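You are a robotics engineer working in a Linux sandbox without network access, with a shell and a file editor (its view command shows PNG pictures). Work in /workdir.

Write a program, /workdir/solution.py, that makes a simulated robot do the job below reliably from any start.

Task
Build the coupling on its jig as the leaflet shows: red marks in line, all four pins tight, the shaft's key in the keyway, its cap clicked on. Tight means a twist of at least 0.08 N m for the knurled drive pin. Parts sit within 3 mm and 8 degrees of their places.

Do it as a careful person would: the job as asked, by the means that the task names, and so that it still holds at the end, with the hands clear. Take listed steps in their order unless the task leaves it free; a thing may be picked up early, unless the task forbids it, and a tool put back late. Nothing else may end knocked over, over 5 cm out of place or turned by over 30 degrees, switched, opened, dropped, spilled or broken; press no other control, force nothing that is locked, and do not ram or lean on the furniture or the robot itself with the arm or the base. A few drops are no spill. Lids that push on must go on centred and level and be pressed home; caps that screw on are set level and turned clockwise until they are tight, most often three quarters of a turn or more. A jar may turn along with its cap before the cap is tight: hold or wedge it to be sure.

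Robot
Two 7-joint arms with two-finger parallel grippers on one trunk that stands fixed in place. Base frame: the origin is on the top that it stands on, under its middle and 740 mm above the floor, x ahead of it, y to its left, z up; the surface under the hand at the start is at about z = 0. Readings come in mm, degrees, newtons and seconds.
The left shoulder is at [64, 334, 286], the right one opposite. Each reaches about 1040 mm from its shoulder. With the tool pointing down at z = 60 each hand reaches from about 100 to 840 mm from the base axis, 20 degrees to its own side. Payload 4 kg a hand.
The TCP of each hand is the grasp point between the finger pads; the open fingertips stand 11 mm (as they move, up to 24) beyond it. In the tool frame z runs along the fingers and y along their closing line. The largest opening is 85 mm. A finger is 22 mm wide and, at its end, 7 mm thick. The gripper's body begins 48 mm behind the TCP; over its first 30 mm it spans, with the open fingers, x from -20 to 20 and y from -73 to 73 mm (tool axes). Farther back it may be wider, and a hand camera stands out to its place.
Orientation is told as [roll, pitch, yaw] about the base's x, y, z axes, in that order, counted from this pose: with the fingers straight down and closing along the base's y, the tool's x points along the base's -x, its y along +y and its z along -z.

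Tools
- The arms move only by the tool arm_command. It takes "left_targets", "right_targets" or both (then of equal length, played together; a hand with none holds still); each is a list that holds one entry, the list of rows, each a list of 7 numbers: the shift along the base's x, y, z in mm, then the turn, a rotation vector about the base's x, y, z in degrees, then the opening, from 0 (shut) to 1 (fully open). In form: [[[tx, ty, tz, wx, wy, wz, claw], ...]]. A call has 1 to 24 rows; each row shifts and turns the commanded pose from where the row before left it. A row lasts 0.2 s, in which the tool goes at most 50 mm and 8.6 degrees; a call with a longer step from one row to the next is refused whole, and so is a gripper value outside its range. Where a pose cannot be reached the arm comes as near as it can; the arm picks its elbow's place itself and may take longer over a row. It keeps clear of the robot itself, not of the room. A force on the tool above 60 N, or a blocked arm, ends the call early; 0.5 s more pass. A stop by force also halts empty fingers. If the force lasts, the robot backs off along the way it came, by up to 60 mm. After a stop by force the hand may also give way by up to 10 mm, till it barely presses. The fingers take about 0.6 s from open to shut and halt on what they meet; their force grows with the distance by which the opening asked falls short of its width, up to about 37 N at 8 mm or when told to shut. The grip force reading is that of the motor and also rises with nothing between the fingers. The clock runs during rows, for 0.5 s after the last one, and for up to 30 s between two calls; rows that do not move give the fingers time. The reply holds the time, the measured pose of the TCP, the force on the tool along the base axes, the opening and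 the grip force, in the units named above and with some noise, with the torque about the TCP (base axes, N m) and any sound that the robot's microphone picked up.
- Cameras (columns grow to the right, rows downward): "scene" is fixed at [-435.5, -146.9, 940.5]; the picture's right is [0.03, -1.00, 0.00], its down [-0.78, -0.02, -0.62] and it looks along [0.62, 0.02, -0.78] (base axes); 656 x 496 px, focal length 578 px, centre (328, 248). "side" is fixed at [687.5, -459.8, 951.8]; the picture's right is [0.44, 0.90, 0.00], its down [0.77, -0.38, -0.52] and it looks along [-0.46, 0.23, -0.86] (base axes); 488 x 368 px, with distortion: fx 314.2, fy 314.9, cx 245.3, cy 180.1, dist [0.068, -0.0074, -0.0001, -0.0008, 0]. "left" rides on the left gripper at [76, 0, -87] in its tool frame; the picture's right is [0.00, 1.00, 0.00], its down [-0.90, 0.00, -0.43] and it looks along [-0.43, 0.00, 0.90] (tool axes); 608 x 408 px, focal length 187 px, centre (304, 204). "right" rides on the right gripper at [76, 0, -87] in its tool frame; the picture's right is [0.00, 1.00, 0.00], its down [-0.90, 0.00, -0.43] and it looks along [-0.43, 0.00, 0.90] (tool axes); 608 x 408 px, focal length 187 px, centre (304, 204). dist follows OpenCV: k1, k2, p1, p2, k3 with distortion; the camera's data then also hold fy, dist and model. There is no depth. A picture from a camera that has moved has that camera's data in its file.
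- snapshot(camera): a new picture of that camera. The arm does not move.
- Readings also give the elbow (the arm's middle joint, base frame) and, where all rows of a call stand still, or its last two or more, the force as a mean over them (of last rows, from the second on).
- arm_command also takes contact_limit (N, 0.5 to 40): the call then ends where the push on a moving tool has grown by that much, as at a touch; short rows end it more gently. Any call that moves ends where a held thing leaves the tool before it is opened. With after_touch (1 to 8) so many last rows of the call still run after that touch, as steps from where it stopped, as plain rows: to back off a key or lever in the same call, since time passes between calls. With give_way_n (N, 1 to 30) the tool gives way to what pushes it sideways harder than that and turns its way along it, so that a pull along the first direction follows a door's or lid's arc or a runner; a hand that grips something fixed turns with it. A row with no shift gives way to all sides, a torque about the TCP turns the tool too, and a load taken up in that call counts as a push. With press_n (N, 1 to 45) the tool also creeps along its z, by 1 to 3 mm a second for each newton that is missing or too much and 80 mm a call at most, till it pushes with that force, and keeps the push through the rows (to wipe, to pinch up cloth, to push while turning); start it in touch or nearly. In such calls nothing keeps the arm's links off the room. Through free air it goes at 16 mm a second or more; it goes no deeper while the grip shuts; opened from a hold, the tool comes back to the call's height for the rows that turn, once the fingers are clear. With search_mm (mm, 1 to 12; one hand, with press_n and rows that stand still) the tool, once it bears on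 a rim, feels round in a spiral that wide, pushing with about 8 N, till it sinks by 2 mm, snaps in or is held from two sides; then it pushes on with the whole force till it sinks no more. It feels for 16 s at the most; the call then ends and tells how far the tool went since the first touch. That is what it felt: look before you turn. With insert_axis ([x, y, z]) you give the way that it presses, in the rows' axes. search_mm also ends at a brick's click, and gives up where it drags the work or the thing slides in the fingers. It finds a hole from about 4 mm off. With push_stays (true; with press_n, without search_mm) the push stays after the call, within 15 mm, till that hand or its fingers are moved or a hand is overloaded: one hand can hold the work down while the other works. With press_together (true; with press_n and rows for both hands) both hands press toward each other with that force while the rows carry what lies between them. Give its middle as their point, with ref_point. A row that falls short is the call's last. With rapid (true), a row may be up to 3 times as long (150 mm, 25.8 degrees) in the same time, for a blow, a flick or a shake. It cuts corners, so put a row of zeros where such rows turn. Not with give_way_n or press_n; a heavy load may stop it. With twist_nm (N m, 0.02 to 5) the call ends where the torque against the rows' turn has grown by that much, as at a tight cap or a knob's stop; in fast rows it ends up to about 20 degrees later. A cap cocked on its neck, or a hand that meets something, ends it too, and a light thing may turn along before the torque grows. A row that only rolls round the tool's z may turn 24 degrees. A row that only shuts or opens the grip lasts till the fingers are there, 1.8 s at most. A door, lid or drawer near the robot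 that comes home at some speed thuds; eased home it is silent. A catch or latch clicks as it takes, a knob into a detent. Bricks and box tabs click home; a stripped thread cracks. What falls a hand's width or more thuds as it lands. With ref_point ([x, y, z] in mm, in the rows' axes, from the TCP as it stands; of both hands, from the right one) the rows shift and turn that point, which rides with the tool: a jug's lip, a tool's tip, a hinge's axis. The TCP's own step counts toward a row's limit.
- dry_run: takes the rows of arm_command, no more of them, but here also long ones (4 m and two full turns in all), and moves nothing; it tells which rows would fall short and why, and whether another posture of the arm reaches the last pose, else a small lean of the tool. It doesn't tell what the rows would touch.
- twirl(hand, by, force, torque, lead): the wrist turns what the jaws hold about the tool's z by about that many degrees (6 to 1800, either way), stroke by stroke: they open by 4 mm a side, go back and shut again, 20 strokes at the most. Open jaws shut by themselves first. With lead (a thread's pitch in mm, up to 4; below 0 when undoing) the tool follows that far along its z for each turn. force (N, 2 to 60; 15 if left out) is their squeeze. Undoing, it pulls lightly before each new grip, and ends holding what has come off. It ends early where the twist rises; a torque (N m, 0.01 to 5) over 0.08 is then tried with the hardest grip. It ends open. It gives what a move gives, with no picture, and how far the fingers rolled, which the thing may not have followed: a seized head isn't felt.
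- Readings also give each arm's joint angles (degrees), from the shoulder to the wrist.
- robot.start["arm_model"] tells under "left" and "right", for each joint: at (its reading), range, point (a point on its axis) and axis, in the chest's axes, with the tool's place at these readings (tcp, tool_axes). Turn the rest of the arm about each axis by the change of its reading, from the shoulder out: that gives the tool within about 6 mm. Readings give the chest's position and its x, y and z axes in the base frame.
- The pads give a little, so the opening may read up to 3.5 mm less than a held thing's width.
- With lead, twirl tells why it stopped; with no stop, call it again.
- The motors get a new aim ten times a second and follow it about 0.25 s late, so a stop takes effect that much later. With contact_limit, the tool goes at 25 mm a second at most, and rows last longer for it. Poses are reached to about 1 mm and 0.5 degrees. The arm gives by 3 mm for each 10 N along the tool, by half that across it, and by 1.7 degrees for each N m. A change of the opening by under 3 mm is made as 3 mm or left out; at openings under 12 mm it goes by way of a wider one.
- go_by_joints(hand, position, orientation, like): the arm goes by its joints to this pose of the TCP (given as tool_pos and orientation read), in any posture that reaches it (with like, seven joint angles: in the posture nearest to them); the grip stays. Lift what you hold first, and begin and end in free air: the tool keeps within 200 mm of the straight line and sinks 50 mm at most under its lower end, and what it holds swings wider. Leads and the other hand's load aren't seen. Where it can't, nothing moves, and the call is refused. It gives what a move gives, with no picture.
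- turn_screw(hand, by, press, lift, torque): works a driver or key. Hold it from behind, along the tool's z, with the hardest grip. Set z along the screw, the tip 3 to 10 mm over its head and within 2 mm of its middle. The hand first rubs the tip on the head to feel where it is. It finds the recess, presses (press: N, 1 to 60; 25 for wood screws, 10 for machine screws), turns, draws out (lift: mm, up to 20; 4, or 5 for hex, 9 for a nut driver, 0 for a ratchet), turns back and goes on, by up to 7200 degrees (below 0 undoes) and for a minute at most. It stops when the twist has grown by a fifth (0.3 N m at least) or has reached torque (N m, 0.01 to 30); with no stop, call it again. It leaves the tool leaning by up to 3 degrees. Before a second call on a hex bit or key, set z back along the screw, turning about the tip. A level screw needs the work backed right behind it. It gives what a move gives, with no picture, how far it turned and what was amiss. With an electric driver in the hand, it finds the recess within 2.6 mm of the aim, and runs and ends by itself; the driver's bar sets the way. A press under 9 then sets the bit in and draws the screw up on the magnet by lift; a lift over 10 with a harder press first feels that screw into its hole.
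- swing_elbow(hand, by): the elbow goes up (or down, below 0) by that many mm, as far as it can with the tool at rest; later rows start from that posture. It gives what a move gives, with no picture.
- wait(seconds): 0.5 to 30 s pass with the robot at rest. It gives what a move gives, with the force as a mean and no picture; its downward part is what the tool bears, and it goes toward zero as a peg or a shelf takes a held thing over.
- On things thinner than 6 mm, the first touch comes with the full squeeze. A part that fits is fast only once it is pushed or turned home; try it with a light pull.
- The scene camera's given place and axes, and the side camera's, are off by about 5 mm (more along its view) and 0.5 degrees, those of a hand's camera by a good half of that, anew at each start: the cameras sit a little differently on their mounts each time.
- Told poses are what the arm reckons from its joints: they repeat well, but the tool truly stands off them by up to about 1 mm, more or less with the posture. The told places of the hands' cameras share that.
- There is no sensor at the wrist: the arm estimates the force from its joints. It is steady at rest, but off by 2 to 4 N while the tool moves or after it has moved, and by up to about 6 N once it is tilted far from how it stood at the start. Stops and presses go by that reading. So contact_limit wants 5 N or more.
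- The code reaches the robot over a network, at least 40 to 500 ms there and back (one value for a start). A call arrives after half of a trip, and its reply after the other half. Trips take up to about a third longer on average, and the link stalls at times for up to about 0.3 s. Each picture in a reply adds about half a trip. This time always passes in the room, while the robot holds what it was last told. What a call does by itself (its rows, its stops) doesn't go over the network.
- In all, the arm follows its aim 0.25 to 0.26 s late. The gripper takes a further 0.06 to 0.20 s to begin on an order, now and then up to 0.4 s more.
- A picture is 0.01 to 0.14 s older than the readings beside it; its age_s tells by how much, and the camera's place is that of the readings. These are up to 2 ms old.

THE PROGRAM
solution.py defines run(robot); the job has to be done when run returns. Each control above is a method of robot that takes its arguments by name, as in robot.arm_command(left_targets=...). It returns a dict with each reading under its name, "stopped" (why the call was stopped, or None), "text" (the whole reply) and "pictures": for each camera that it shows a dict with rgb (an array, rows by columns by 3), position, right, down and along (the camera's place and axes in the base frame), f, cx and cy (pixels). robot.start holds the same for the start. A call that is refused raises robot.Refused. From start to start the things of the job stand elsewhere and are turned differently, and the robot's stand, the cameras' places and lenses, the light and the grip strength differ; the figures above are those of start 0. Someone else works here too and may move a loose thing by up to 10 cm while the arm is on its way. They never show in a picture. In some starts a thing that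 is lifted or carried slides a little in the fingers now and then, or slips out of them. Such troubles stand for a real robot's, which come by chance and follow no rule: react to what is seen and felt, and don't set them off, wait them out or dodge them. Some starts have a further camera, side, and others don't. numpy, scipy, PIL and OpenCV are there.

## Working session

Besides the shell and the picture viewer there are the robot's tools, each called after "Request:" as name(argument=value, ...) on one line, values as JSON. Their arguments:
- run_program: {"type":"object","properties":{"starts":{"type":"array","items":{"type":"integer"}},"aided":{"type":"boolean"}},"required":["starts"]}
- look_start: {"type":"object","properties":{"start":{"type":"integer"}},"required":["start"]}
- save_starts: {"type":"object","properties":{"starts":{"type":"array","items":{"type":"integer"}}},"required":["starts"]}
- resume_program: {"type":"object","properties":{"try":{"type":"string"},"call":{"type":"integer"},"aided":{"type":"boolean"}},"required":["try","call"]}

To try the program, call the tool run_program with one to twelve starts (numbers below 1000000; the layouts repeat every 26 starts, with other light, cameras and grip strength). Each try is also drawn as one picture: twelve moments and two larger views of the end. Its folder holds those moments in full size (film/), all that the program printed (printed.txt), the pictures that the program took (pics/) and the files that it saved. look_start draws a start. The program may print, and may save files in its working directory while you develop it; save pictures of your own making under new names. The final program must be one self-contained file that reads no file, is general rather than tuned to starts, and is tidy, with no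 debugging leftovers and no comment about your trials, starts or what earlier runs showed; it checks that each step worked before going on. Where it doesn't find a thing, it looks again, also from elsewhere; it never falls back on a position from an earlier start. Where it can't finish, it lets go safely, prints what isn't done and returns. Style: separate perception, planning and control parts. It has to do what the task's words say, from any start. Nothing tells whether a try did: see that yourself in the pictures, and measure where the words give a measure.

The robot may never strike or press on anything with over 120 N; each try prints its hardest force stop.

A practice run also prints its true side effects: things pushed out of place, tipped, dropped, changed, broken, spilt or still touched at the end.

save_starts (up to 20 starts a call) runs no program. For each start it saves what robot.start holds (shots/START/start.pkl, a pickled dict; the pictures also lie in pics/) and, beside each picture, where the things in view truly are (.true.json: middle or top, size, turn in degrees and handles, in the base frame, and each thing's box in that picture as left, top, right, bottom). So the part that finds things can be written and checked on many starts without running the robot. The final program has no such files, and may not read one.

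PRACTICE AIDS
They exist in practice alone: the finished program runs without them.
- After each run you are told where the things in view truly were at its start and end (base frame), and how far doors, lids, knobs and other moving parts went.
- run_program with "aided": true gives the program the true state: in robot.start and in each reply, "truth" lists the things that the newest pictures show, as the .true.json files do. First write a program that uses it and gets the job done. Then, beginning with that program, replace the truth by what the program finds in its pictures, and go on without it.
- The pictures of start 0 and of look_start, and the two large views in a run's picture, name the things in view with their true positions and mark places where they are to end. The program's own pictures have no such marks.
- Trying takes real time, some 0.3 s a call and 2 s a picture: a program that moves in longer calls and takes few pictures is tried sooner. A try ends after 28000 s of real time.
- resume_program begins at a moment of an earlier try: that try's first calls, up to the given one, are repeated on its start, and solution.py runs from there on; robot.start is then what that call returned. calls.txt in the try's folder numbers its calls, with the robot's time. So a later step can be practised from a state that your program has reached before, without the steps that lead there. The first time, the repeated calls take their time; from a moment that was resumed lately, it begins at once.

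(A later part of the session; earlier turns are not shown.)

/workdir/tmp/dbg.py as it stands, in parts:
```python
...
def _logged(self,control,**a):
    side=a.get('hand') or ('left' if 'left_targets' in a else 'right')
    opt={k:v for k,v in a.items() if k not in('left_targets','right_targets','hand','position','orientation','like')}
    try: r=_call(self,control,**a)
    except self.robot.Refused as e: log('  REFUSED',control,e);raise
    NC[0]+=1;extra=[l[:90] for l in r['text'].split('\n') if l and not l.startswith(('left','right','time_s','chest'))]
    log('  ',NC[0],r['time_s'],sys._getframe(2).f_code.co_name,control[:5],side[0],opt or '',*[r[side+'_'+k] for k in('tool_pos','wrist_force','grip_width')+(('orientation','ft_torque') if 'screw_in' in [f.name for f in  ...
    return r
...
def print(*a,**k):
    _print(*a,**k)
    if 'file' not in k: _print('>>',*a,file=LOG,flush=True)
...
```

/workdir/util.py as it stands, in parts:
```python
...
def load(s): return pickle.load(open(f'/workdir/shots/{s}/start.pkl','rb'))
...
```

View /workdir/tmp/o.png

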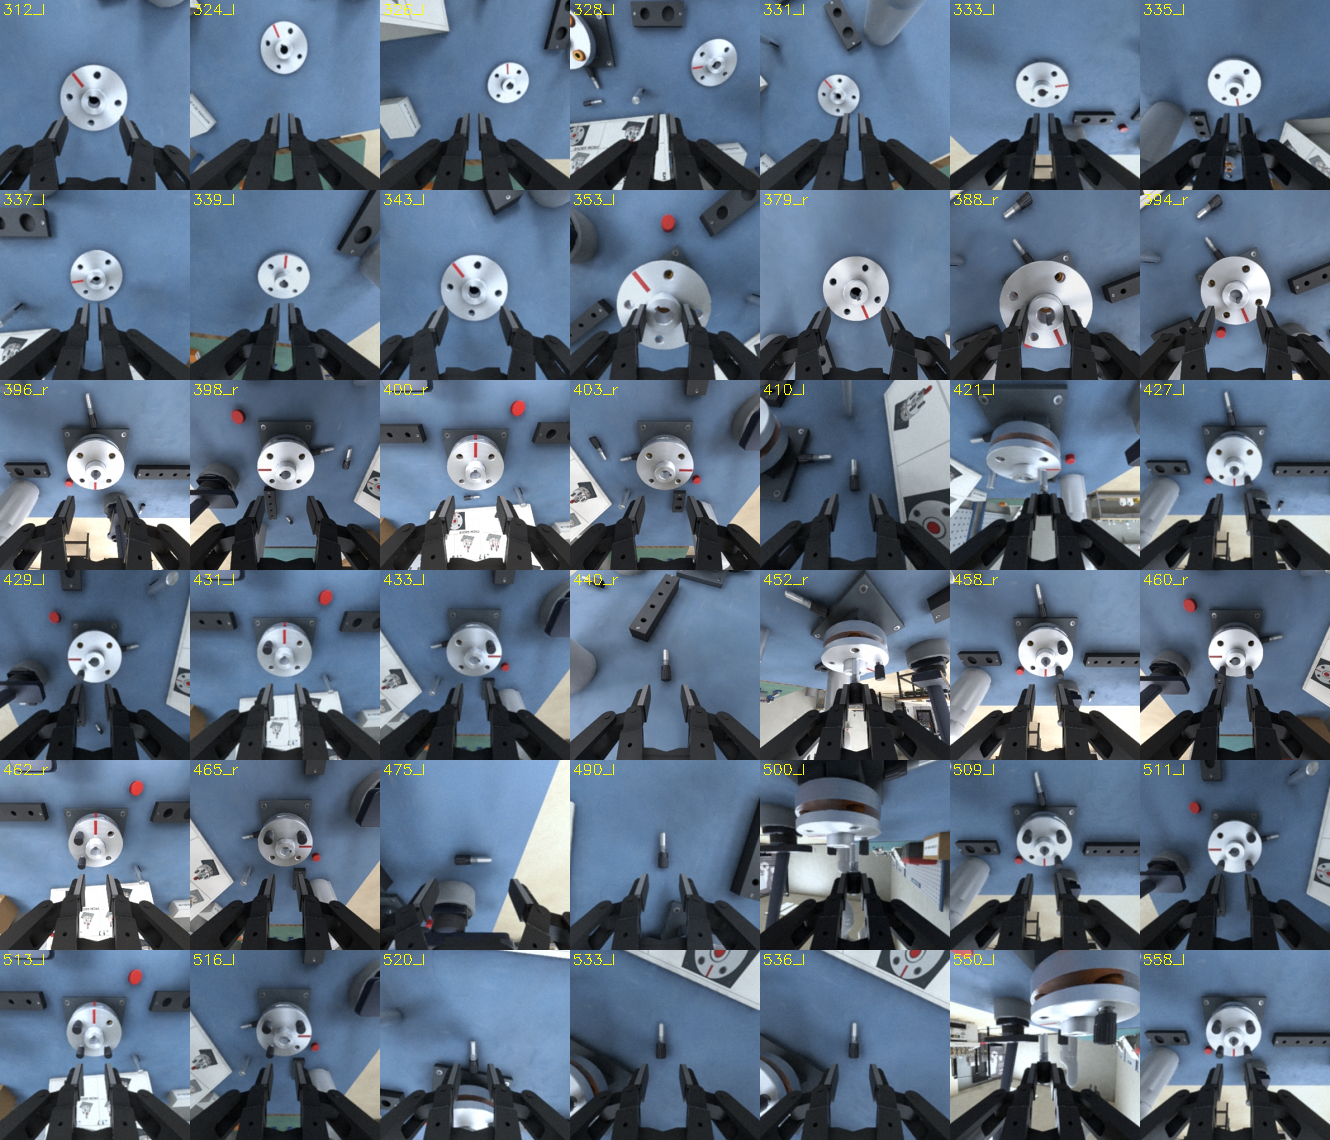

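Request:
run_program(starts=[107,108,109,110,111,112])

```text
start 107: the program ran to its end; ended at 2166 s after 633 calls; force stops 0; side effects: none; picture: runs/051_start107/film.png
truly, at the start (base frame, mm): buffer bush middle [521.0, -251.0, 12.0], turned 167.0 degrees; buffer bush middle [510.0, -378.0, 12.0], turned 171.0 degrees; buffer bush middle [463.0, -222.0, 12.0], turned -23.0 degrees; buffer bush middle [511.0, -310.0, 12.0], turned -146.0 degrees; centring spigot middle [169.0, -358.0, 17.0], turned 60.0 degrees; bronze spacer middle [377.0, -141.0, 5.0], turned 14.0 degrees; coupling flange middle [228.0, 84.0, 15.0], turned 132.0 degrees; keyed shaft middle [249.0, -142.0, 38.0], turned -77.0 degrees; shaft cap middle [68.0, -207.0, 9.0], turned -169.0 degrees; knurled drive pin middle [170.0, -250.0, 9.0], turned -139.0 degrees; knurled drive pin middle [553.0, -578.0, 9.0], turned 3.0 degrees; knurled drive pin middle [416.0, -356.0, 9.0], turned 7.0 degrees; knurled drive pin middle [388.0, -515.0, 9.0], turned -40.0 degrees; leaflet middle [578.0, -58.0, 133.0], turned -52.0 degrees
truly, at the end (base frame, mm): buffer bush middle [333.0, -217.0, 58.0], turned 120.0 degrees; buffer bush middle [289.0, -262.0, 58.0], turned 89.0 degrees; buffer bush middle [333.0, -306.0, 58.0], turned -61.0 degrees; buffer bush middle [377.0, -261.0, 58.0], turned -88.0 degrees; centring spigot middle [333.0, -262.0, 63.0], turned 46.0 degrees; bronze spacer middle [333.0, -262.0, 67.0], turned -60.0 degrees; coupling flange middle [333.0, -262.0, 87.0], turned -45.0 degrees; keyed shaft middle [332.0, -263.0, 118.0], turned -44.0 degrees; shaft cap middle [333.0, -262.0, 150.0], turned -108.0 degrees; knurled drive pin middle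 [289.0, -262.0, 80.0], turned 168.0 degrees; knurled drive pin middle [333.0, -306.0, 80.0], turned -92.0 degrees; knurled drive pin middle [333.0, -218.0, 80.0], turned 145.0 degrees; knurled drive pin middle [377.0, -262.0, 80.0], turned -42.0 degrees; buffer box middle [290.0, 346.0, 26.0], turned -37.0 degrees
The coupling is built.

start 108: the program ran to its end; ended at 2642 s after 898 calls; force stops 0; side effects: none; picture: runs/051_start108/film.png
truly, at the start (base frame, mm): buffer bush middle [111.0, -101.0, 12.0], turned 67.0 degrees; buffer bush middle [374.0, -535.0, 12.0], turned -130.0 degrees; buffer bush middle [135.0, -350.0, 12.0], turned -80.0 degrees; buffer bush middle [337.0, -191.0, 12.0], turned 41.0 degrees; centring spigot middle [44.0, -184.0, 17.0], turned 142.0 degrees; bronze spacer middle [221.0, 88.0, 5.0], turned -30.0 degrees; coupling flange middle [305.0, 273.0, 15.0], turned -57.0 degrees; keyed shaft middle [129.0, -213.0, 38.0], turned 83.0 degrees; shaft cap middle [273.0, 5.0, 9.0], turned -131.0 degrees; knurled drive pin middle [345.0, -277.0, 9.0], turned -68.0 degrees; knurled drive pin middle [270.0, -472.0, 9.0], turned -22.0 degrees; knurled drive pin middle [468.0, -396.0, 9.0], turned -32.0 degrees; knurled drive pin middle [322.0, -402.0, 9.0], turned -153.0 degrees; leaflet middle [506.0, -81.0, 133.0], turned -91.0 degrees; coupling carton middle [640.0, -740.0, 65.0], turned -93.0 degrees
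truly, at the end (base frame, mm): buffer bush middle [281.0, -251.0, 58.0], turned 15.0 degrees; buffer bush middle [281.0, -189.0, 58.0], turned -45.0 degrees; buffer bush middle [219.0, -189.0, 58.0], turned -105.0 degrees; buffer bush middle [219.0, -251.0, 58.0], turned 14.0 degrees; centring spigot middle [250.0, -220.0, 63.0], turned -151.0 degrees; bronze spacer middle [250.0, -220.0, 67.0], turned 108.0 degrees; coupling flange middle [250.0, -220.0, 87.0], turned -90.0 degrees; keyed shaft middle [249.0, -220.0, 118.0], turned -92.0 degrees; shaft cap middle [250.0, -220.0, 150.0], turned -55.0 degrees; knurled drive pin middle [219.0, -189.0, 80.0], turned 94.0 degrees; knurled drive pin middle [282.0, -189.0, 80.0], turned 135.0 degrees; knurled drive pin middle [281.0, -251.0, 80.0], turned -166.0 degrees; knurled drive pin middle [219.0, -251.0, 80.0], turned -73.0 degrees
put on the flange, red marks in line: the left arm was stopped on its way: stopped (left hand): the held thing left the tool; the commanded pose is now the measured one
The flange was found again.
put in pin 2: the hand did not get hold of the pin
The coupling is built.

start 109: the program ran to its end; ended at 2107 s after 644 calls; force stops 0; side effects: none; picture: runs/051_start109/film.png
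truly, at the start (base frame, mm): buffer bush middle [569.0, -534.0, 12.0], turned -2.0 degrees; buffer bush middle [261.0, -157.0, 12.0], turned -165.0 degrees; buffer bush middle [317.0, -403.0, 12.0], turned 162.0 degrees; buffer bush middle [622.0, -432.0, 12.0], turned -171.0 degrees; centring spigot middle [82.0, -188.0, 17.0], turned 5.0 degrees; bronze spacer middle [381.0, -150.0, 5.0], turned 132.0 degrees; coupling flange middle [213.0, -9.0, 15.0], turned -121.0 degrees; keyed shaft middle [441.0, -189.0, 38.0], turned 119.0 degrees; shaft cap middle [163.0, -323.0, 9.0], turned 167.0 degrees; knurled drive pin middle [570.0, -376.0, 9.0], turned -124.0 degrees; knurled drive pin middle [482.0, -283.0, 9.0], turned 157.0 degrees; knurled drive pin middle [406.0, -464.0, 9.0], turned 107.0 degrees; knurled drive pin middle [541.0, -447.0, 9.0], turned -53.0 degrees; leaflet middle [560.0, -126.0, 133.0], turned -46.0 degrees
truly, at the end (base frame, mm): buffer bush middle [376.0, -262.0, 58.0], turned 30.0 degrees; buffer bush middle [332.0, -306.0, 58.0], turned 90.0 degrees; buffer bush middle [288.0, -262.0, 58.0], turned 156.0 degrees; buffer bush middle [332.0, -218.0, 58.0], turned 111.0 degrees; centring spigot middle [332.0, -262.0, 63.0], turned 50.0 degrees; bronze spacer middle [332.0, -262.0, 67.0], turned 73.0 degrees; coupling flange middle [332.0, -262.0, 87.0], turned -45.0 degrees; keyed shaft middle [331.0, -263.0, 118.0], turned -46.0 degrees; shaft cap middle [332.0, -262.0, 150.0], turned -49.0 degrees; knurled drive pin middle [332.0, -218.0, 80.0], turned 115.0 degrees; knurled drive pin middle [332.0, -306.0, 80.0], turned -94.0 degrees; knurled drive pin middle [288.0, -262.0, 80.0], turned 1.0 degrees; knurled drive pin middle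 [376.0, -262.0, 80.0], turned -29.0 degrees; buffer box middle [290.0, 346.0, 26.0], turned -37.0 degrees
click on the cap: the cap is not where it was
The cap was found again.
The coupling is built.

start 110: the program ran to its end; ended at 2183 s after 643 calls; force stops 0; side effects: none; picture: runs/051_start110/film.png
truly, at the start (base frame, mm): buffer bush middle [264.0, -84.0, 12.0], turned 68.0 degrees; buffer bush middle [154.0, -100.0, 12.0], turned 38.0 degrees; buffer bush middle [130.0, -49.0, 12.0], turned -20.0 degrees; buffer bush middle [313.0, 85.0, 12.0], turned -10.0 degrees; centring spigot middle [143.0, 381.0, 17.0], turned -75.0 degrees; bronze spacer middle [334.0, 172.0, 5.0], turned 170.0 degrees; coupling flange middle [279.0, 659.0, 15.0], turned 94.0 degrees; keyed shaft middle [322.0, 389.0, 38.0], turned -133.0 degrees; shaft cap middle [300.0, 543.0, 9.0], turned 103.0 degrees; knurled drive pin middle [271.0, 74.0, 9.0], turned -158.0 degrees; knurled drive pin middle [-6.0, 105.0, 9.0], turned -166.0 degrees; knurled drive pin middle [139.0, 199.0, 9.0], turned -46.0 degrees; knurled drive pin middle [120.0, 110.0, 9.0], turned -70.0 degrees; leaflet middle [503.0, 169.0, 133.0], turned -90.0 degrees; buffer box middle [650.0, 740.0, 26.0], turned -82.0 degrees; coupling carton middle [640.0, -240.0, 65.0], turned -93.0 degrees
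truly, at the end (base frame, mm): buffer bush middle [282.0, 249.0, 58.0], turned -165.0 degrees; buffer bush middle [282.0, 311.0, 58.0], turned 75.0 degrees; buffer bush middle [219.0, 311.0, 58.0], turned -106.0 degrees; buffer bush middle [219.0, 249.0, 58.0], turned 16.0 degrees; centring spigot middle [250.0, 280.0, 63.0], turned -46.0 degrees; bronze spacer middle [250.0, 280.0, 67.0], turned -116.0 degrees; coupling flange middle [251.0, 280.0, 87.0], turned -90.0 degrees; keyed shaft middle [249.0, 280.0, 118.0], turned -88.0 degrees; shaft cap middle [251.0, 280.0, 150.0], turned 88.0 degrees; knurled drive pin middle [220.0, 249.0, 80.0], turned -42.0 degrees; knurled drive pin middle [282.0, 249.0, 80.0], turned -42.0 degrees; knurled drive pin middle [282.0, 311.0, 80.0], turned -1.0 degrees; knurled drive pin middle [219.0, 311.0, 80.0], turned 125.0 degrees
The coupling is built.

start 111: the program ran to its end; ended at 2461 s after 691 calls; force stops 0; side effects: none; picture: runs/051_start111/film.png
truly, at the start (base frame, mm): buffer bush middle [348.0, -275.0, 12.0], turned -92.0 degrees; buffer bush middle [198.0, -600.0, 12.0], turned -76.0 degrees; buffer bush middle [352.0, -136.0, 12.0], turned -180.0 degrees; buffer bush middle [356.0, -397.0, 12.0], turned -178.0 degrees; centring spigot middle [4.0, -77.0, 17.0], turned 90.0 degrees; bronze spacer middle [300.0, -64.0, 5.0], turned -80.0 degrees; coupling flange middle [420.0, 189.0, 15.0], turned -64.0 degrees; keyed shaft middle [250.0, -122.0, 38.0], turned -37.0 degrees; shaft cap middle [309.0, -127.0, 9.0], turned -53.0 degrees; knurled drive pin middle [145.0, -35.0, 9.0], turned 142.0 degrees; knurled drive pin middle [279.0, -374.0, 9.0], turned 124.0 degrees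; knurled drive pin middle [400.0, -462.0, 9.0], turned 162.0 degrees; knurled drive pin middle [169.0, -276.0, 9.0], turned -109.0 degrees; leaflet middle [495.0, -201.0, 133.0], turned -93.0 degrees; coupling carton middle [640.0, -740.0, 65.0], turned -93.0 degrees
truly, at the end (base frame, mm): buffer bush middle [282.0, -251.0, 58.0], turned -134.0 degrees; buffer bush middle [219.0, -251.0, 58.0], turned -165.0 degrees; buffer bush middle [281.0, -189.0, 58.0], turned -149.0 degrees; bronze spacer middle [250.0, -220.0, 67.0], turned -80.0 degrees; coupling flange middle [250.0, -220.0, 87.0], turned -90.0 degrees; keyed shaft middle [248.0, -220.0, 118.0], turned -91.0 degrees; shaft cap middle [250.0, -220.0, 150.0], turned -22.0 degrees; knurled drive pin middle [219.0, -189.0, 80.0], turned 96.0 degrees; knurled drive pin middle [219.0, -251.0, 80.0], turned -76.0 degrees; knurled drive pin middle [281.0, -189.0, 80.0], turned 34.0 degrees; knurled drive pin middle [281.0, -251.0, 80.0], turned -56.0 degrees; spot drill middle [340.0, 805.0, 48.0], turned 90.0 degrees
The coupling is built.

start 112: the program ran to its end; ended at 2318 s after 662 calls; force stops 0; side effects: none; picture: runs/051_start112/film.png
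truly, at the start (base frame, mm): buffer bush middle [428.0, -431.0, 12.0], turned -143.0 degrees; buffer bush middle [126.0, -117.0, 12.0], turned -103.0 degrees; buffer bush middle [351.0, -392.0, 12.0], turned 82.0 degrees; buffer bush middle [262.0, -552.0, 12.0], turned -50.0 degrees; centring spigot middle [168.0, -331.0, 17.0], turned 15.0 degrees; bronze spacer middle [402.0, -156.0, 5.0], turned 62.0 degrees; coupling flange middle [223.0, 204.0, 15.0], turned 84.0 degrees; keyed shaft middle [176.0, -245.0, 38.0], turned 53.0 degrees; shaft cap middle [109.0, -174.0, 9.0], turned -61.0 degrees; knurled drive pin middle [258.0, -44.0, 9.0], turned 172.0 degrees; knurled drive pin middle [277.0, -379.0, 9.0], turned -36.0 degrees; knurled drive pin middle [325.0, -455.0, 9.0], turned 118.0 degrees; knurled drive pin middle [378.0, -229.0, 9.0], turned 156.0 degrees; leaflet middle [573.0, -304.0, 133.0], turned -86.0 degrees; coupling carton middle [640.0, -740.0, 65.0], turned -93.0 degrees
truly, at the end (base frame, mm): buffer bush middle [281.0, -251.0, 58.0], turned -105.0 degrees; buffer bush middle [219.0, -251.0, 58.0], turned -15.0 degrees; buffer bush middle [281.0, -189.0, 58.0], turned 135.0 degrees; buffer bush middle [219.0, -189.0, 58.0], turned 15.0 degrees; centring spigot middle [250.0, -220.0, 63.0], turned -16.0 degrees; bronze spacer middle [250.0, -220.0, 67.0], turned 15.0 degrees; coupling flange middle [250.0, -220.0, 87.0], turned -90.0 degrees; keyed shaft middle [249.0, -220.0, 118.0], turned -90.0 degrees; shaft cap middle [250.0, -220.0, 150.0], turned -61.0 degrees; knurled drive pin middle [281.0, -189.0, 80.0], turned 45.0 degrees; knurled drive pin middle [219.0, -189.0, 80.0], turned 130.0 degrees; knurled drive pin middle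 [281.0, -251.0, 80.0], turned -28.0 degrees; knurled drive pin middle [219.0, -251.0, 80.0], turned -74.0 degrees
The coupling is built.
```

```bash
cd /workdir && ls tmp/*.png | head -40; ls runs/051_start111/film | tr '\n' ' '; python3 - <<'EOF'
import glob,cv2,numpy as np
ims=[]
for r in ('050_start102','050_start106','051_start111','051_start108'):
    im=cv2.imread(f'runs/{r}/film.png')[600:1000,55:585].copy();cv2.putText(im,r,(5,20),0,.6,(0,255,255),2);ims.append(im)
cv2.imwrite('tmp/o.png',np.vstack([np.hstack(ims[:2]),np.hstack(ims[2:])]))
EOF
```

```text
tmp/a.png
tmp/b.png
tmp/m0.png
tmp/m1.png
tmp/m2.png
tmp/m3.png
tmp/m4.png
tmp/o.png
00_0s.png 01_74s.png 02_128s.png 03_209s.png 04_349s.png 05_550s.png 06_856s.png 07_1121s.png 08_1387s.png 09_1626s.png 10_2013s.png 11_2461s.png 
```

View /workdir/tmp/o.png

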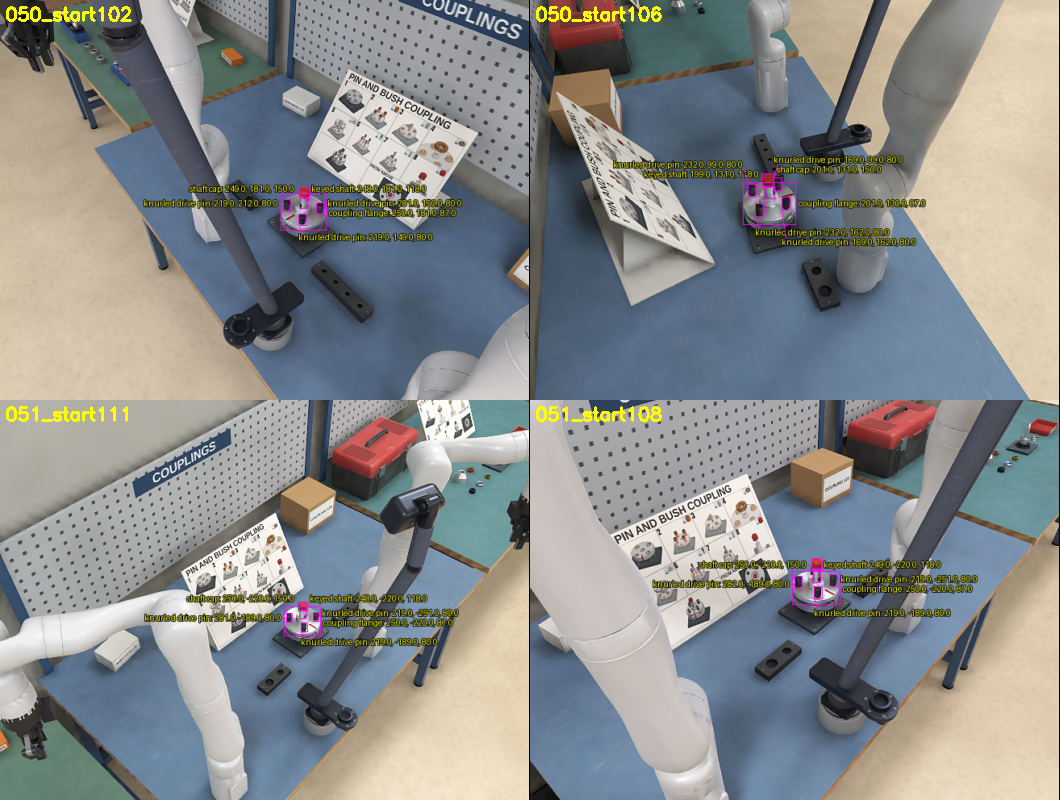

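```bash
cd /workdir && cat > tmp/t92.py <<'EOF'
import glob,cv2,json,numpy as np
def pose(f):
    j=json.load(open(f[:-4]+'.json'));j=j.get('camera',j);return j
rows=[]
for r,jig in (('050_start102',(250,180)),('050_start106',(200,130)),('051_start111',(250,-220))):
    best=[]
    for f in sorted(glob.glob(f'runs/{r}/pics/*_[lr]*t.png')):
        j=pose(f);R=np.array([j['right'],j['down'],j['along']]);p=R@(np.array([*jig,66.])-j['position'])
        if not 120<p[2]<260: continue
        u=p[:2]/p[2]*j['f']+[j['cx'],j['cy']];h=int(75/p[2]*j['f'])
        if abs(u[0]-304)>40 or not 100<u[1]<260: continue
        im=cv2.getRectSubPix(cv2.imread(f),(2*h,2*h),tuple(map(float,u)));hsv=cv2.cvtColor(im,cv2.COLOR_BGR2HSV)
        best.append((((hsv[...,0]<25)&(hsv[...,1]>90)).mean(),f,im))
    best.sort(key=lambda b:-b[0]);row=[]
    for s,f,im in best[:3]:
        im=cv2.resize(im,(220,220),interpolation=cv2.INTER_CUBIC);cv2.putText(im,r[4:]+' '+f.split('/')[-1][:5],(2,14),0,.5,(0,255,255),1);row.append(im)
    rows.append(np.hstack(row))
A=np.vstack(rows)
best=[]
for r,c,yaw in (('051_start111',(495,-201),-93),('051_start108',(506,-81),-91),('051_start112',(573,-304),-86)):
    n=np.array([np.cos(np.radians(yaw-90))*.866,np.sin(np.radians(yaw-90))*.866,.5])
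    for f in glob.glob(f'runs/{r}/pics/*.png'):
        j=pose(f);R=np.array([j['right'],j['down'],j['along']]);p=R@(np.array([*c,133.])-j['position'])
        if p[2]>100 and abs(p[0]/p[2]*j['f'])<120 and abs(p[1]/p[2]*j['f'])<90: best.append((j['f']/p[2]*-(R[2]@n),f))
f=max(best)[1];print(max(best));B=cv2.imread(f);B=cv2.resize(B,(int(B.shape[1]*660/B.shape[0]),660),interpolation=cv2.INTER_CUBIC)
cv2.imwrite('tmp/o.png',np.hstack([A,B]))
EOF
python3 tmp/t92.py
```

```text
(np.float64(0.4704005991628587), 'runs/051_start112/pics/000_right.png')
```

View /workdir/tmp/o.png

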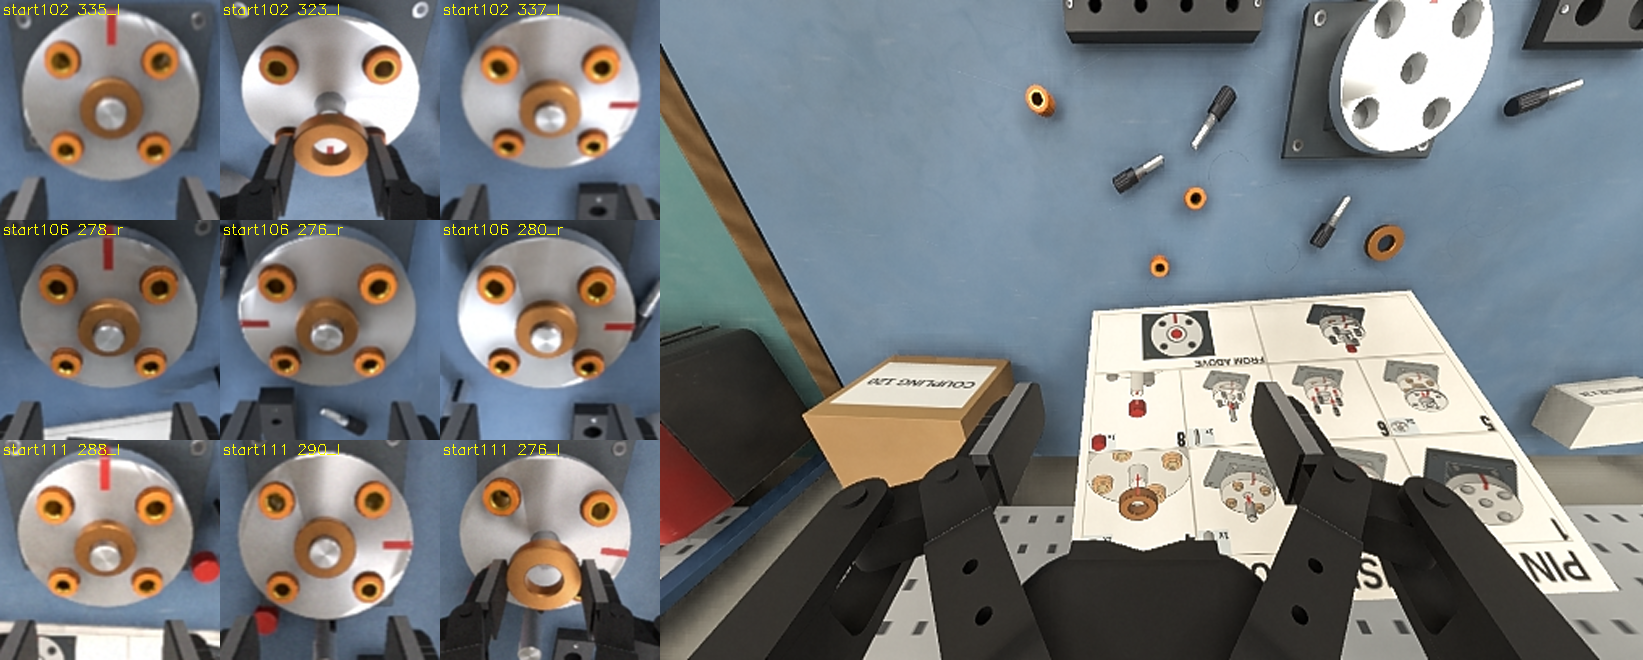

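Request:
run_program(starts=[45,103,113,122,118,119])

```text
start 45: the program ran to its end; ended at 39 s after 2 calls; force stops 0; side effects: none; picture: runs/052_start45/film.png
truly, at the start (base frame, mm): buffer bush middle [606.0, -75.0, 12.0], turned -102.0 degrees; buffer bush middle [453.0, -291.0, 12.0], turned -171.0 degrees; buffer bush middle [766.0, -142.0, 12.0], turned -137.0 degrees; buffer bush middle [413.0, -3.0, 12.0], turned 58.0 degrees; centring spigot middle [471.0, -110.0, 17.0], turned 88.0 degrees; bronze spacer middle [293.0, -206.0, 5.0], turned 5.0 degrees; coupling flange middle [11.0, -166.0, 15.0], turned 12.0 degrees; keyed shaft middle [192.0, 18.0, 38.0], turned -25.0 degrees; shaft cap middle [460.0, -215.0, 9.0], turned 142.0 degrees; knurled drive pin middle [622.0, -290.0, 9.0], turned 10.0 degrees; knurled drive pin middle [512.0, 36.0, 9.0], turned 153.0 degrees; knurled drive pin middle [528.0, -30.0, 9.0], turned 13.0 degrees; knurled drive pin middle [718.0, 5.0, 9.0], turned 24.0 degrees; leaflet middle [484.0, 208.0, 133.0], turned -10.0 degrees
truly, at the end (base frame, mm): buffer bush middle [606.0, -75.0, 12.0], turned -102.0 degrees; buffer bush middle [453.0, -291.0, 12.0], turned -171.0 degrees; buffer bush middle [766.0, -142.0, 12.0], turned -137.0 degrees; buffer bush middle [413.0, -3.0, 12.0], turned 58.0 degrees; centring spigot middle [471.0, -110.0, 17.0], turned 88.0 degrees; bronze spacer middle [293.0, -206.0, 5.0], turned 5.0 degrees; coupling flange middle [11.0, -166.0, 15.0], turned 12.0 degrees; keyed shaft middle [192.0, 18.0, 38.0], turned -25.0 degrees; shaft cap middle [460.0, -215.0, 9.0], turned 142.0 degrees; knurled drive pin middle [622.0, -290.0, 9.0], turned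 10.0 degrees; knurled drive pin middle [512.0, 36.0, 9.0], turned 153.0 degrees; knurled drive pin middle [528.0, -30.0, 9.0], turned 13.0 degrees; knurled drive pin middle [718.0, 5.0, 9.0], turned 24.0 degrees; leaflet middle [484.0, 208.0, 133.0], turned -10.0 degrees
find the parts: no clear way for the left arm
find the parts: no clear way for the left arm
find the parts: no clear way for the left arm
find the parts: no clear way for the left arm
find the parts: no clear way for the left arm
find the parts: no clear way for the left arm
find the parts: no clear way for the left arm
find the parts: no clear way for the left arm
find the parts: no clear way for the left arm
find the parts: no clear way for the left arm
clear the left hand: no clear way for the left arm
clear the left hand: no clear way for the left arm
clear the left hand: no clear way for the left arm
clear the left hand: no clear way for the left arm
clear the left hand: no clear way for the left arm
clear the left hand: no clear way for the left arm
clear the left hand: no clear way for the left arm
clear the left hand: no clear way for the left arm
clear the left hand: no clear way for the left arm
clear the left hand: no clear way for the left arm
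Not done: find the parts; make room; put in bush 1; put in bush 2; put in bush 3; put in bush 4; put in the spigot; put on the spacer; put on the flange, red marks in line; put in pin 1; put in pin 2; put in pin 3; put in pin 4; tighten pin 1; tighten pin 2; tighten pin 3; tighten pin 4; put in the shaft, key in the keyway; click on the cap

start 103: the program ran to its end; ended at 2582 s after 757 calls; force stops 0; side effects: none; picture: runs/052_start103/film.png
truly, at the start (base frame, mm): buffer bush middle [387.0, -116.0, 12.0], turned 177.0 degrees; buffer bush middle [520.0, -307.0, 12.0], turned -76.0 degrees; buffer bush middle [316.0, -393.0, 12.0], turned 95.0 degrees; buffer bush middle [586.0, -566.0, 12.0], turned 51.0 degrees; centring spigot middle [147.0, -74.0, 17.0], turned 60.0 degrees; bronze spacer middle [222.0, -392.0, 5.0], turned -117.0 degrees; coupling flange middle [88.0, 87.0, 15.0], turned 134.0 degrees; keyed shaft middle [2.0, -213.0, 38.0], turned -10.0 degrees; shaft cap middle [337.0, -133.0, 9.0], turned 128.0 degrees; knurled drive pin middle [496.0, -619.0, 9.0], turned 174.0 degrees; knurled drive pin middle [257.0, -131.0, 9.0], turned 111.0 degrees; knurled drive pin middle [463.0, -423.0, 9.0], turned -56.0 degrees; knurled drive pin middle [595.0, -389.0, 9.0], turned 82.0 degrees; leaflet middle [603.0, -63.0, 133.0], turned -31.0 degrees
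truly, at the end (base frame, mm): buffer bush middle [333.0, -305.0, 58.0], turned 150.0 degrees; buffer bush middle [376.0, -261.0, 58.0], turned -30.0 degrees; buffer bush middle [288.0, -262.0, 58.0], turned 60.0 degrees; buffer bush middle [332.0, -217.0, 58.0], turned 0.0 degrees; centring spigot middle [332.0, -261.0, 63.0], turned 29.0 degrees; bronze spacer middle [332.0, -262.0, 67.0], turned -131.0 degrees; coupling flange middle [332.0, -261.0, 87.0], turned -45.0 degrees; keyed shaft middle [331.0, -263.0, 118.0], turned -47.0 degrees; shaft cap middle [332.0, -261.0, 150.0], turned 143.0 degrees; knurled drive pin middle [376.0, -261.0, 80.0], turned -24.0 degrees; knurled drive pin middle [332.0, -217.0, 80.0], turned -141.0 degrees; knurled drive pin middle [288.0, -262.0, 80.0], turned 5.0 degrees; knurled drive pin middle [333.0, -305.0, 80.0], turned -73.0 degrees; buffer box middle [290.0, 346.0, 26.0], turned -37.0 degrees
put in bush 4: the hand did not get hold of the bush
put in bush 4: the bush is not where it was
The bush was found again.
put in pin 4: the hand did not get hold of the pin
The pin was found again.
put in pin 4: the right arm was stopped on its way: stopped (right hand): the held thing left the tool; the commanded pose is now the measured one
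The pin was found again.
The coupling is built.

start 113: the program ran to its end; ended at 2146 s after 662 calls; force stops 0; side effects: none; picture: runs/052_start113/film.png
truly, at the start (base frame, mm): buffer bush middle [525.0, -381.0, 12.0], turned 65.0 degrees; buffer bush middle [554.0, -550.0, 12.0], turned -72.0 degrees; buffer bush middle [601.0, -489.0, 12.0], turned 51.0 degrees; buffer bush middle [313.0, -398.0, 12.0], turned 152.0 degrees; centring spigot middle [266.0, -141.0, 17.0], turned -9.0 degrees; bronze spacer middle [138.0, -286.0, 5.0], turned -120.0 degrees; coupling flange middle [176.0, 50.0, 15.0], turned 23.0 degrees; keyed shaft middle [84.0, -254.0, 38.0], turned 169.0 degrees; shaft cap middle [438.0, -154.0, 9.0], turned 167.0 degrees; knurled drive pin middle [475.0, -347.0, 9.0], turned 123.0 degrees; knurled drive pin middle [226.0, -344.0, 9.0], turned 96.0 degrees; knurled drive pin middle [469.0, -409.0, 9.0], turned 83.0 degrees; knurled drive pin middle [424.0, -294.0, 15.0], turned -65.0 degrees; leaflet middle [560.0, -85.0, 133.0], turned -46.0 degrees
truly, at the end (base frame, mm): buffer bush middle [333.0, -306.0, 58.0], turned 120.0 degrees; buffer bush middle [377.0, -261.0, 58.0], turned 29.0 degrees; buffer bush middle [333.0, -218.0, 58.0], turned 0.0 degrees; buffer bush middle [289.0, -262.0, 58.0], turned -151.0 degrees; centring spigot middle [333.0, -262.0, 63.0], turned -85.0 degrees; bronze spacer middle [333.0, -261.0, 67.0], turned 165.0 degrees; coupling flange middle [333.0, -262.0, 87.0], turned -45.0 degrees; keyed shaft middle [332.0, -263.0, 118.0], turned -46.0 degrees; shaft cap middle [333.0, -262.0, 150.0], turned -163.0 degrees; knurled drive pin middle [333.0, -306.0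, 80.0], turned -72.0 degrees; knurled drive pin middle [377.0, -262.0, 80.0], turned -16.0 degrees; knurled drive pin middle [289.0, -262.0, 80.0], turned 153.0 degrees; knurled drive pin middle [333.0, -218.0, 80.0], turned 104.0 degrees; buffer box middle [290.0, 346.0, 26.0], turned -37.0 degrees
The coupling is built.

start 122: the program ran to its end; ended at 2092 s after 633 calls; force stops 0; side effects: none; picture: runs/052_start122/film.png
truly, at the start (base frame, mm): buffer bush middle [458.0, -288.0, 12.0], turned -13.0 degrees; buffer bush middle [648.0, -336.0, 12.0], turned 90.0 degrees; buffer bush middle [457.0, -556.0, 12.0], turned -119.0 degrees; buffer bush middle [562.0, -408.0, 12.0], turned 26.0 degrees; centring spigot middle [121.0, -378.0, 17.0], turned 82.0 degrees; bronze spacer middle [235.0, -369.0, 5.0], turned 159.0 degrees; coupling flange middle [244.0, -37.0, 15.0], turned -29.0 degrees; keyed shaft middle [457.0, -222.0, 38.0], turned -85.0 degrees; shaft cap middle [378.0, -135.0, 9.0], turned -158.0 degrees; knurled drive pin middle [334.0, -530.0, 9.0], turned -125.0 degrees; knurled drive pin middle [446.0, -366.0, 9.0], turned 144.0 degrees; knurled drive pin middle [532.0, -316.0, 9.0], turned -7.0 degrees; knurled drive pin middle [302.0, -347.0, 9.0], turned -56.0 degrees; leaflet middle [574.0, -28.0, 133.0], turned -30.0 degrees
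truly, at the end (base frame, mm): buffer bush middle [332.0, -306.0, 58.0], turned -60.0 degrees; buffer bush middle [288.0, -262.0, 58.0], turned -2.0 degrees; buffer bush middle [333.0, -218.0, 58.0], turned -60.0 degrees; buffer bush middle [376.0, -262.0, 58.0], turned -30.0 degrees; centring spigot middle [332.0, -262.0, 63.0], turned 39.0 degrees; bronze spacer middle [332.0, -261.0, 67.0], turned 116.0 degrees; coupling flange middle [332.0, -262.0, 87.0], turned -45.0 degrees; keyed shaft middle [331.0, -263.0, 118.0], turned -45.0 degrees; shaft cap middle [332.0, -262.0, 150.0], turned -157.0 degrees; knurled drive pin middle [332.0, -306.0, 80.0], turned -54.0 degrees; knurled drive pin middle [376.0, -262.0, 80.0], turned 28.0 degrees; knurled drive pin middle [332.0, -218.0, 80.0], turned 107.0 degrees; knurled drive pin middle [288.0, -262.0, 80.0], turned 155.0 degrees; buffer box middle [290.0, 346.0, 26.0], turned -37.0 degrees
The coupling is built.

start 118: the program ran to its end; ended at 2420 s after 692 calls; force stops 0; side effects: none; picture: runs/052_start118/film.png
truly, at the start (base frame, mm): buffer bush middle [163.0, -23.0, 12.0], turned -126.0 degrees; buffer bush middle [-58.0, 129.0, 12.0], turned 112.0 degrees; buffer bush middle [42.0, 123.0, 12.0], turned -156.0 degrees; buffer bush middle [242.0, 14.0, 12.0], turned 31.0 degrees; centring spigot middle [263.0, 377.0, 17.0], turned -177.0 degrees; bronze spacer middle [295.0, 242.0, 5.0], turned 166.0 degrees; coupling flange middle [10.0, 555.0, 15.0], turned 71.0 degrees; keyed shaft middle [-65.0, 341.0, 38.0], turned -156.0 degrees; shaft cap middle [275.0, 332.0, 9.0], turned 51.0 degrees; knurled drive pin middle [6.0, 203.0, 9.0], turned 108.0 degrees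; knurled drive pin middle [219.0, -69.0, 9.0], turned 53.0 degrees; knurled drive pin middle [277.0, 105.0, 9.0], turned -46.0 degrees; knurled drive pin middle [138.0, -152.0, 9.0], turned 75.0 degrees; leaflet middle [472.0, 220.0, 133.0], turned -83.0 degrees; buffer box middle [550.0, 640.0, 26.0], turned -82.0 degrees
truly, at the end (base frame, mm): buffer bush middle [119.0, 211.0, 58.0], turned -105.0 degrees; buffer bush middle [181.0, 212.0, 58.0], turned 104.0 degrees; buffer bush middle [119.0, 149.0, 58.0], turned -165.0 degrees; buffer bush middle [181.0, 149.0, 58.0], turned 75.0 degrees; centring spigot middle [150.0, 180.0, 63.0], turned -133.0 degrees; bronze spacer middle [150.0, 180.0, 67.0], turned -150.0 degrees; coupling flange middle [150.0, 181.0, 87.0], turned -90.0 degrees; keyed shaft middle [149.0, 181.0, 118.0], turned -88.0 degrees; shaft cap middle [150.0, 181.0, 150.0], turned 112.0 degrees; knurled drive pin middle [181.0, 150.0, 80.0], turned -72.0 degrees; knurled drive pin middle [119.0, 149.0, 80.0], turned 179.0 degrees; knurled drive pin middle [181.0, 212.0, 80.0], turned -48.0 degrees; knurled drive pin middle [119.0, 211.0, 80.0], turned -85.0 degrees
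The coupling is built.

start 119: the program ran to its end; ended at 2626 s after 821 calls; force stops 0; side effects: none; picture: runs/052_start119/film.png
truly, at the start (base frame, mm): buffer bush middle [314.0, -290.0, 12.0], turned -153.0 degrees; buffer bush middle [215.0, -447.0, 12.0], turned -123.0 degrees; buffer bush middle [-14.0, -343.0, 12.0], turned 170.0 degrees; buffer bush middle [98.0, -127.0, 12.0], turned 149.0 degrees; centring spigot middle [215.0, 53.0, 17.0], turned -97.0 degrees; bronze spacer middle [341.0, -153.0, 5.0], turned -69.0 degrees; coupling flange middle [266.0, 189.0, 15.0], turned -18.0 degrees; keyed shaft middle [104.0, 166.0, 38.0], turned -54.0 degrees; shaft cap middle [123.0, -60.0, 9.0], turned 137.0 degrees; knurled drive pin middle [182.0, -326.0, 9.0], turned -125.0 degrees; knurled drive pin middle [-25.0, -425.0, 9.0], turned 158.0 degrees; knurled drive pin middle [241.0, -276.0, 9.0], turned -12.0 degrees; knurled drive pin middle [30.0, -152.0, 9.0], turned 171.0 degrees; coupling carton middle [590.0, -690.0, 65.0], turned -93.0 degrees; leaflet middle [522.0, -265.0, 133.0], turned -87.0 degrees; buffer box middle [600.0, 290.0, 26.0], turned -82.0 degrees
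truly, at the end (base frame, mm): buffer bush middle [232.0, -201.0, 58.0], turned 165.0 degrees; buffer bush middle [231.0, -139.0, 58.0], turned -77.0 degrees; buffer bush middle [169.0, -139.0, 58.0], turned 105.0 degrees; buffer bush middle [169.0, -201.0, 58.0], turned 107.0 degrees; centring spigot middle [200.0, -170.0, 63.0], turned -141.0 degrees; bronze spacer middle [200.0, -170.0, 67.0], turned -98.0 degrees; coupling flange middle [200.0, -170.0, 87.0], turned -90.0 degrees; keyed shaft middle [199.0, -170.0, 118.0], turned -90.0 degrees; shaft cap middle [200.0, -170.0, 150.0], turned 167.0 degrees; knurled drive pin middle [169.0, -202.0, 80.0], turned 31.0 degrees; knurled drive pin middle [232.0, -201.0, 80.0], turned -39.0 degrees; knurled drive pin middle [169.0, -139.0, 80.0], turned 164.0 degrees; knurled drive pin middle [231.0, -139.0, 80.0], turned 87.0 degrees
put in bush 1: the left arm was stopped on its way: stopped (left hand): the held thing left the tool; the commanded pose is now the measured one
The bush was found again.
put in pin 2: the right arm was stopped on its way: stopped (right hand): the held thing left the tool; the commanded pose is now the measured one
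The pin was found again.
The coupling is built.
```

View /workdir/runs/052_start45/film.png

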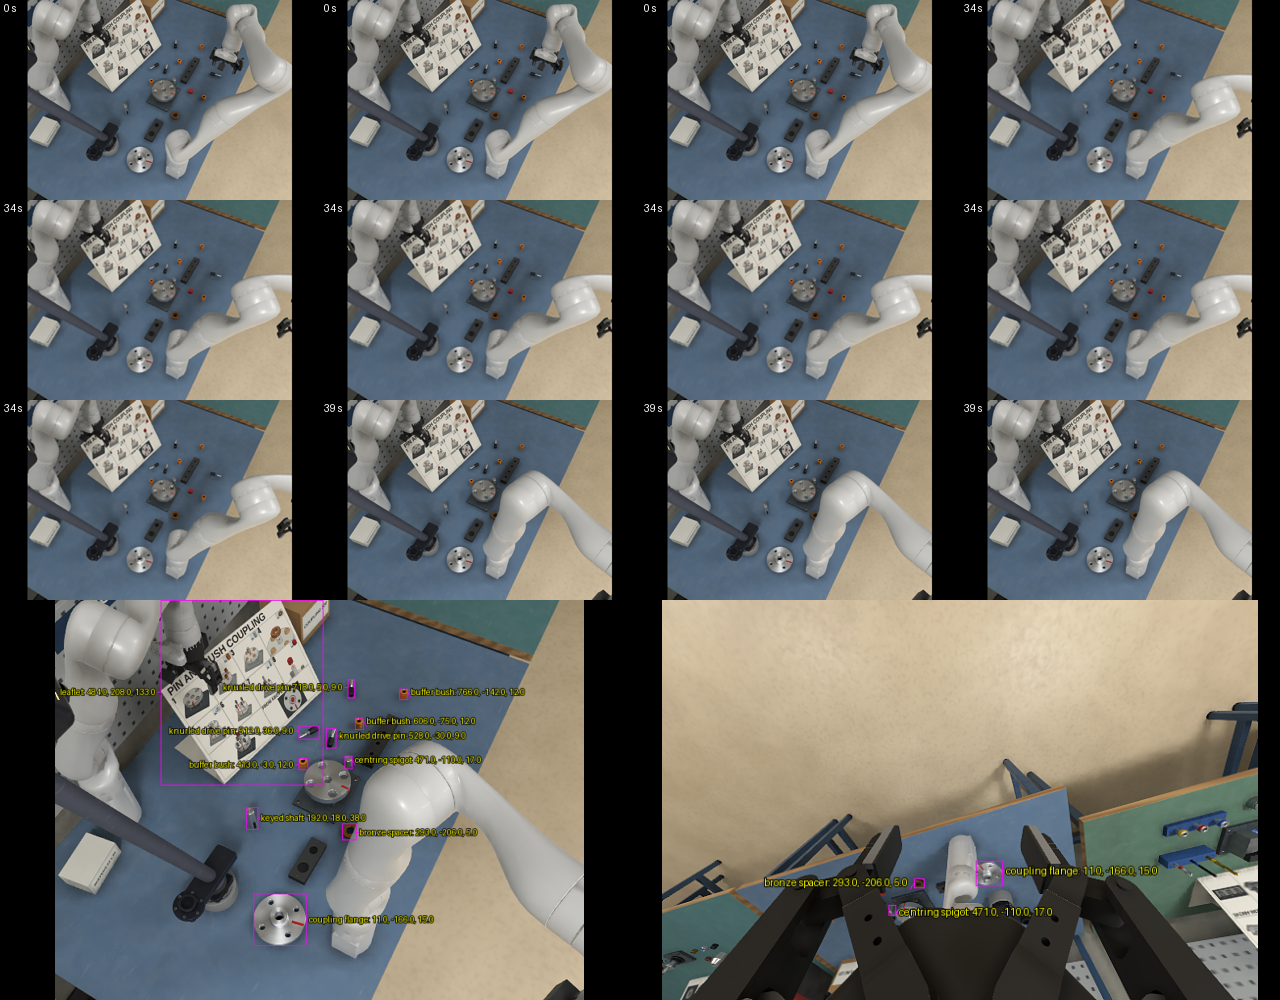

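Request:
save_starts(starts=[45,71,97])

```text
shots/45: start.pkl, pics/000_scene.true.json, pics/000_right.true.json, pics/000_left.true.json, pics/000_side.true.json
start 71: the simulator could not run this start; take another
shots/97: start.pkl, pics/000_scene.true.json, pics/000_right.true.json, pics/000_left.true.json, pics/000_side.true.json
```

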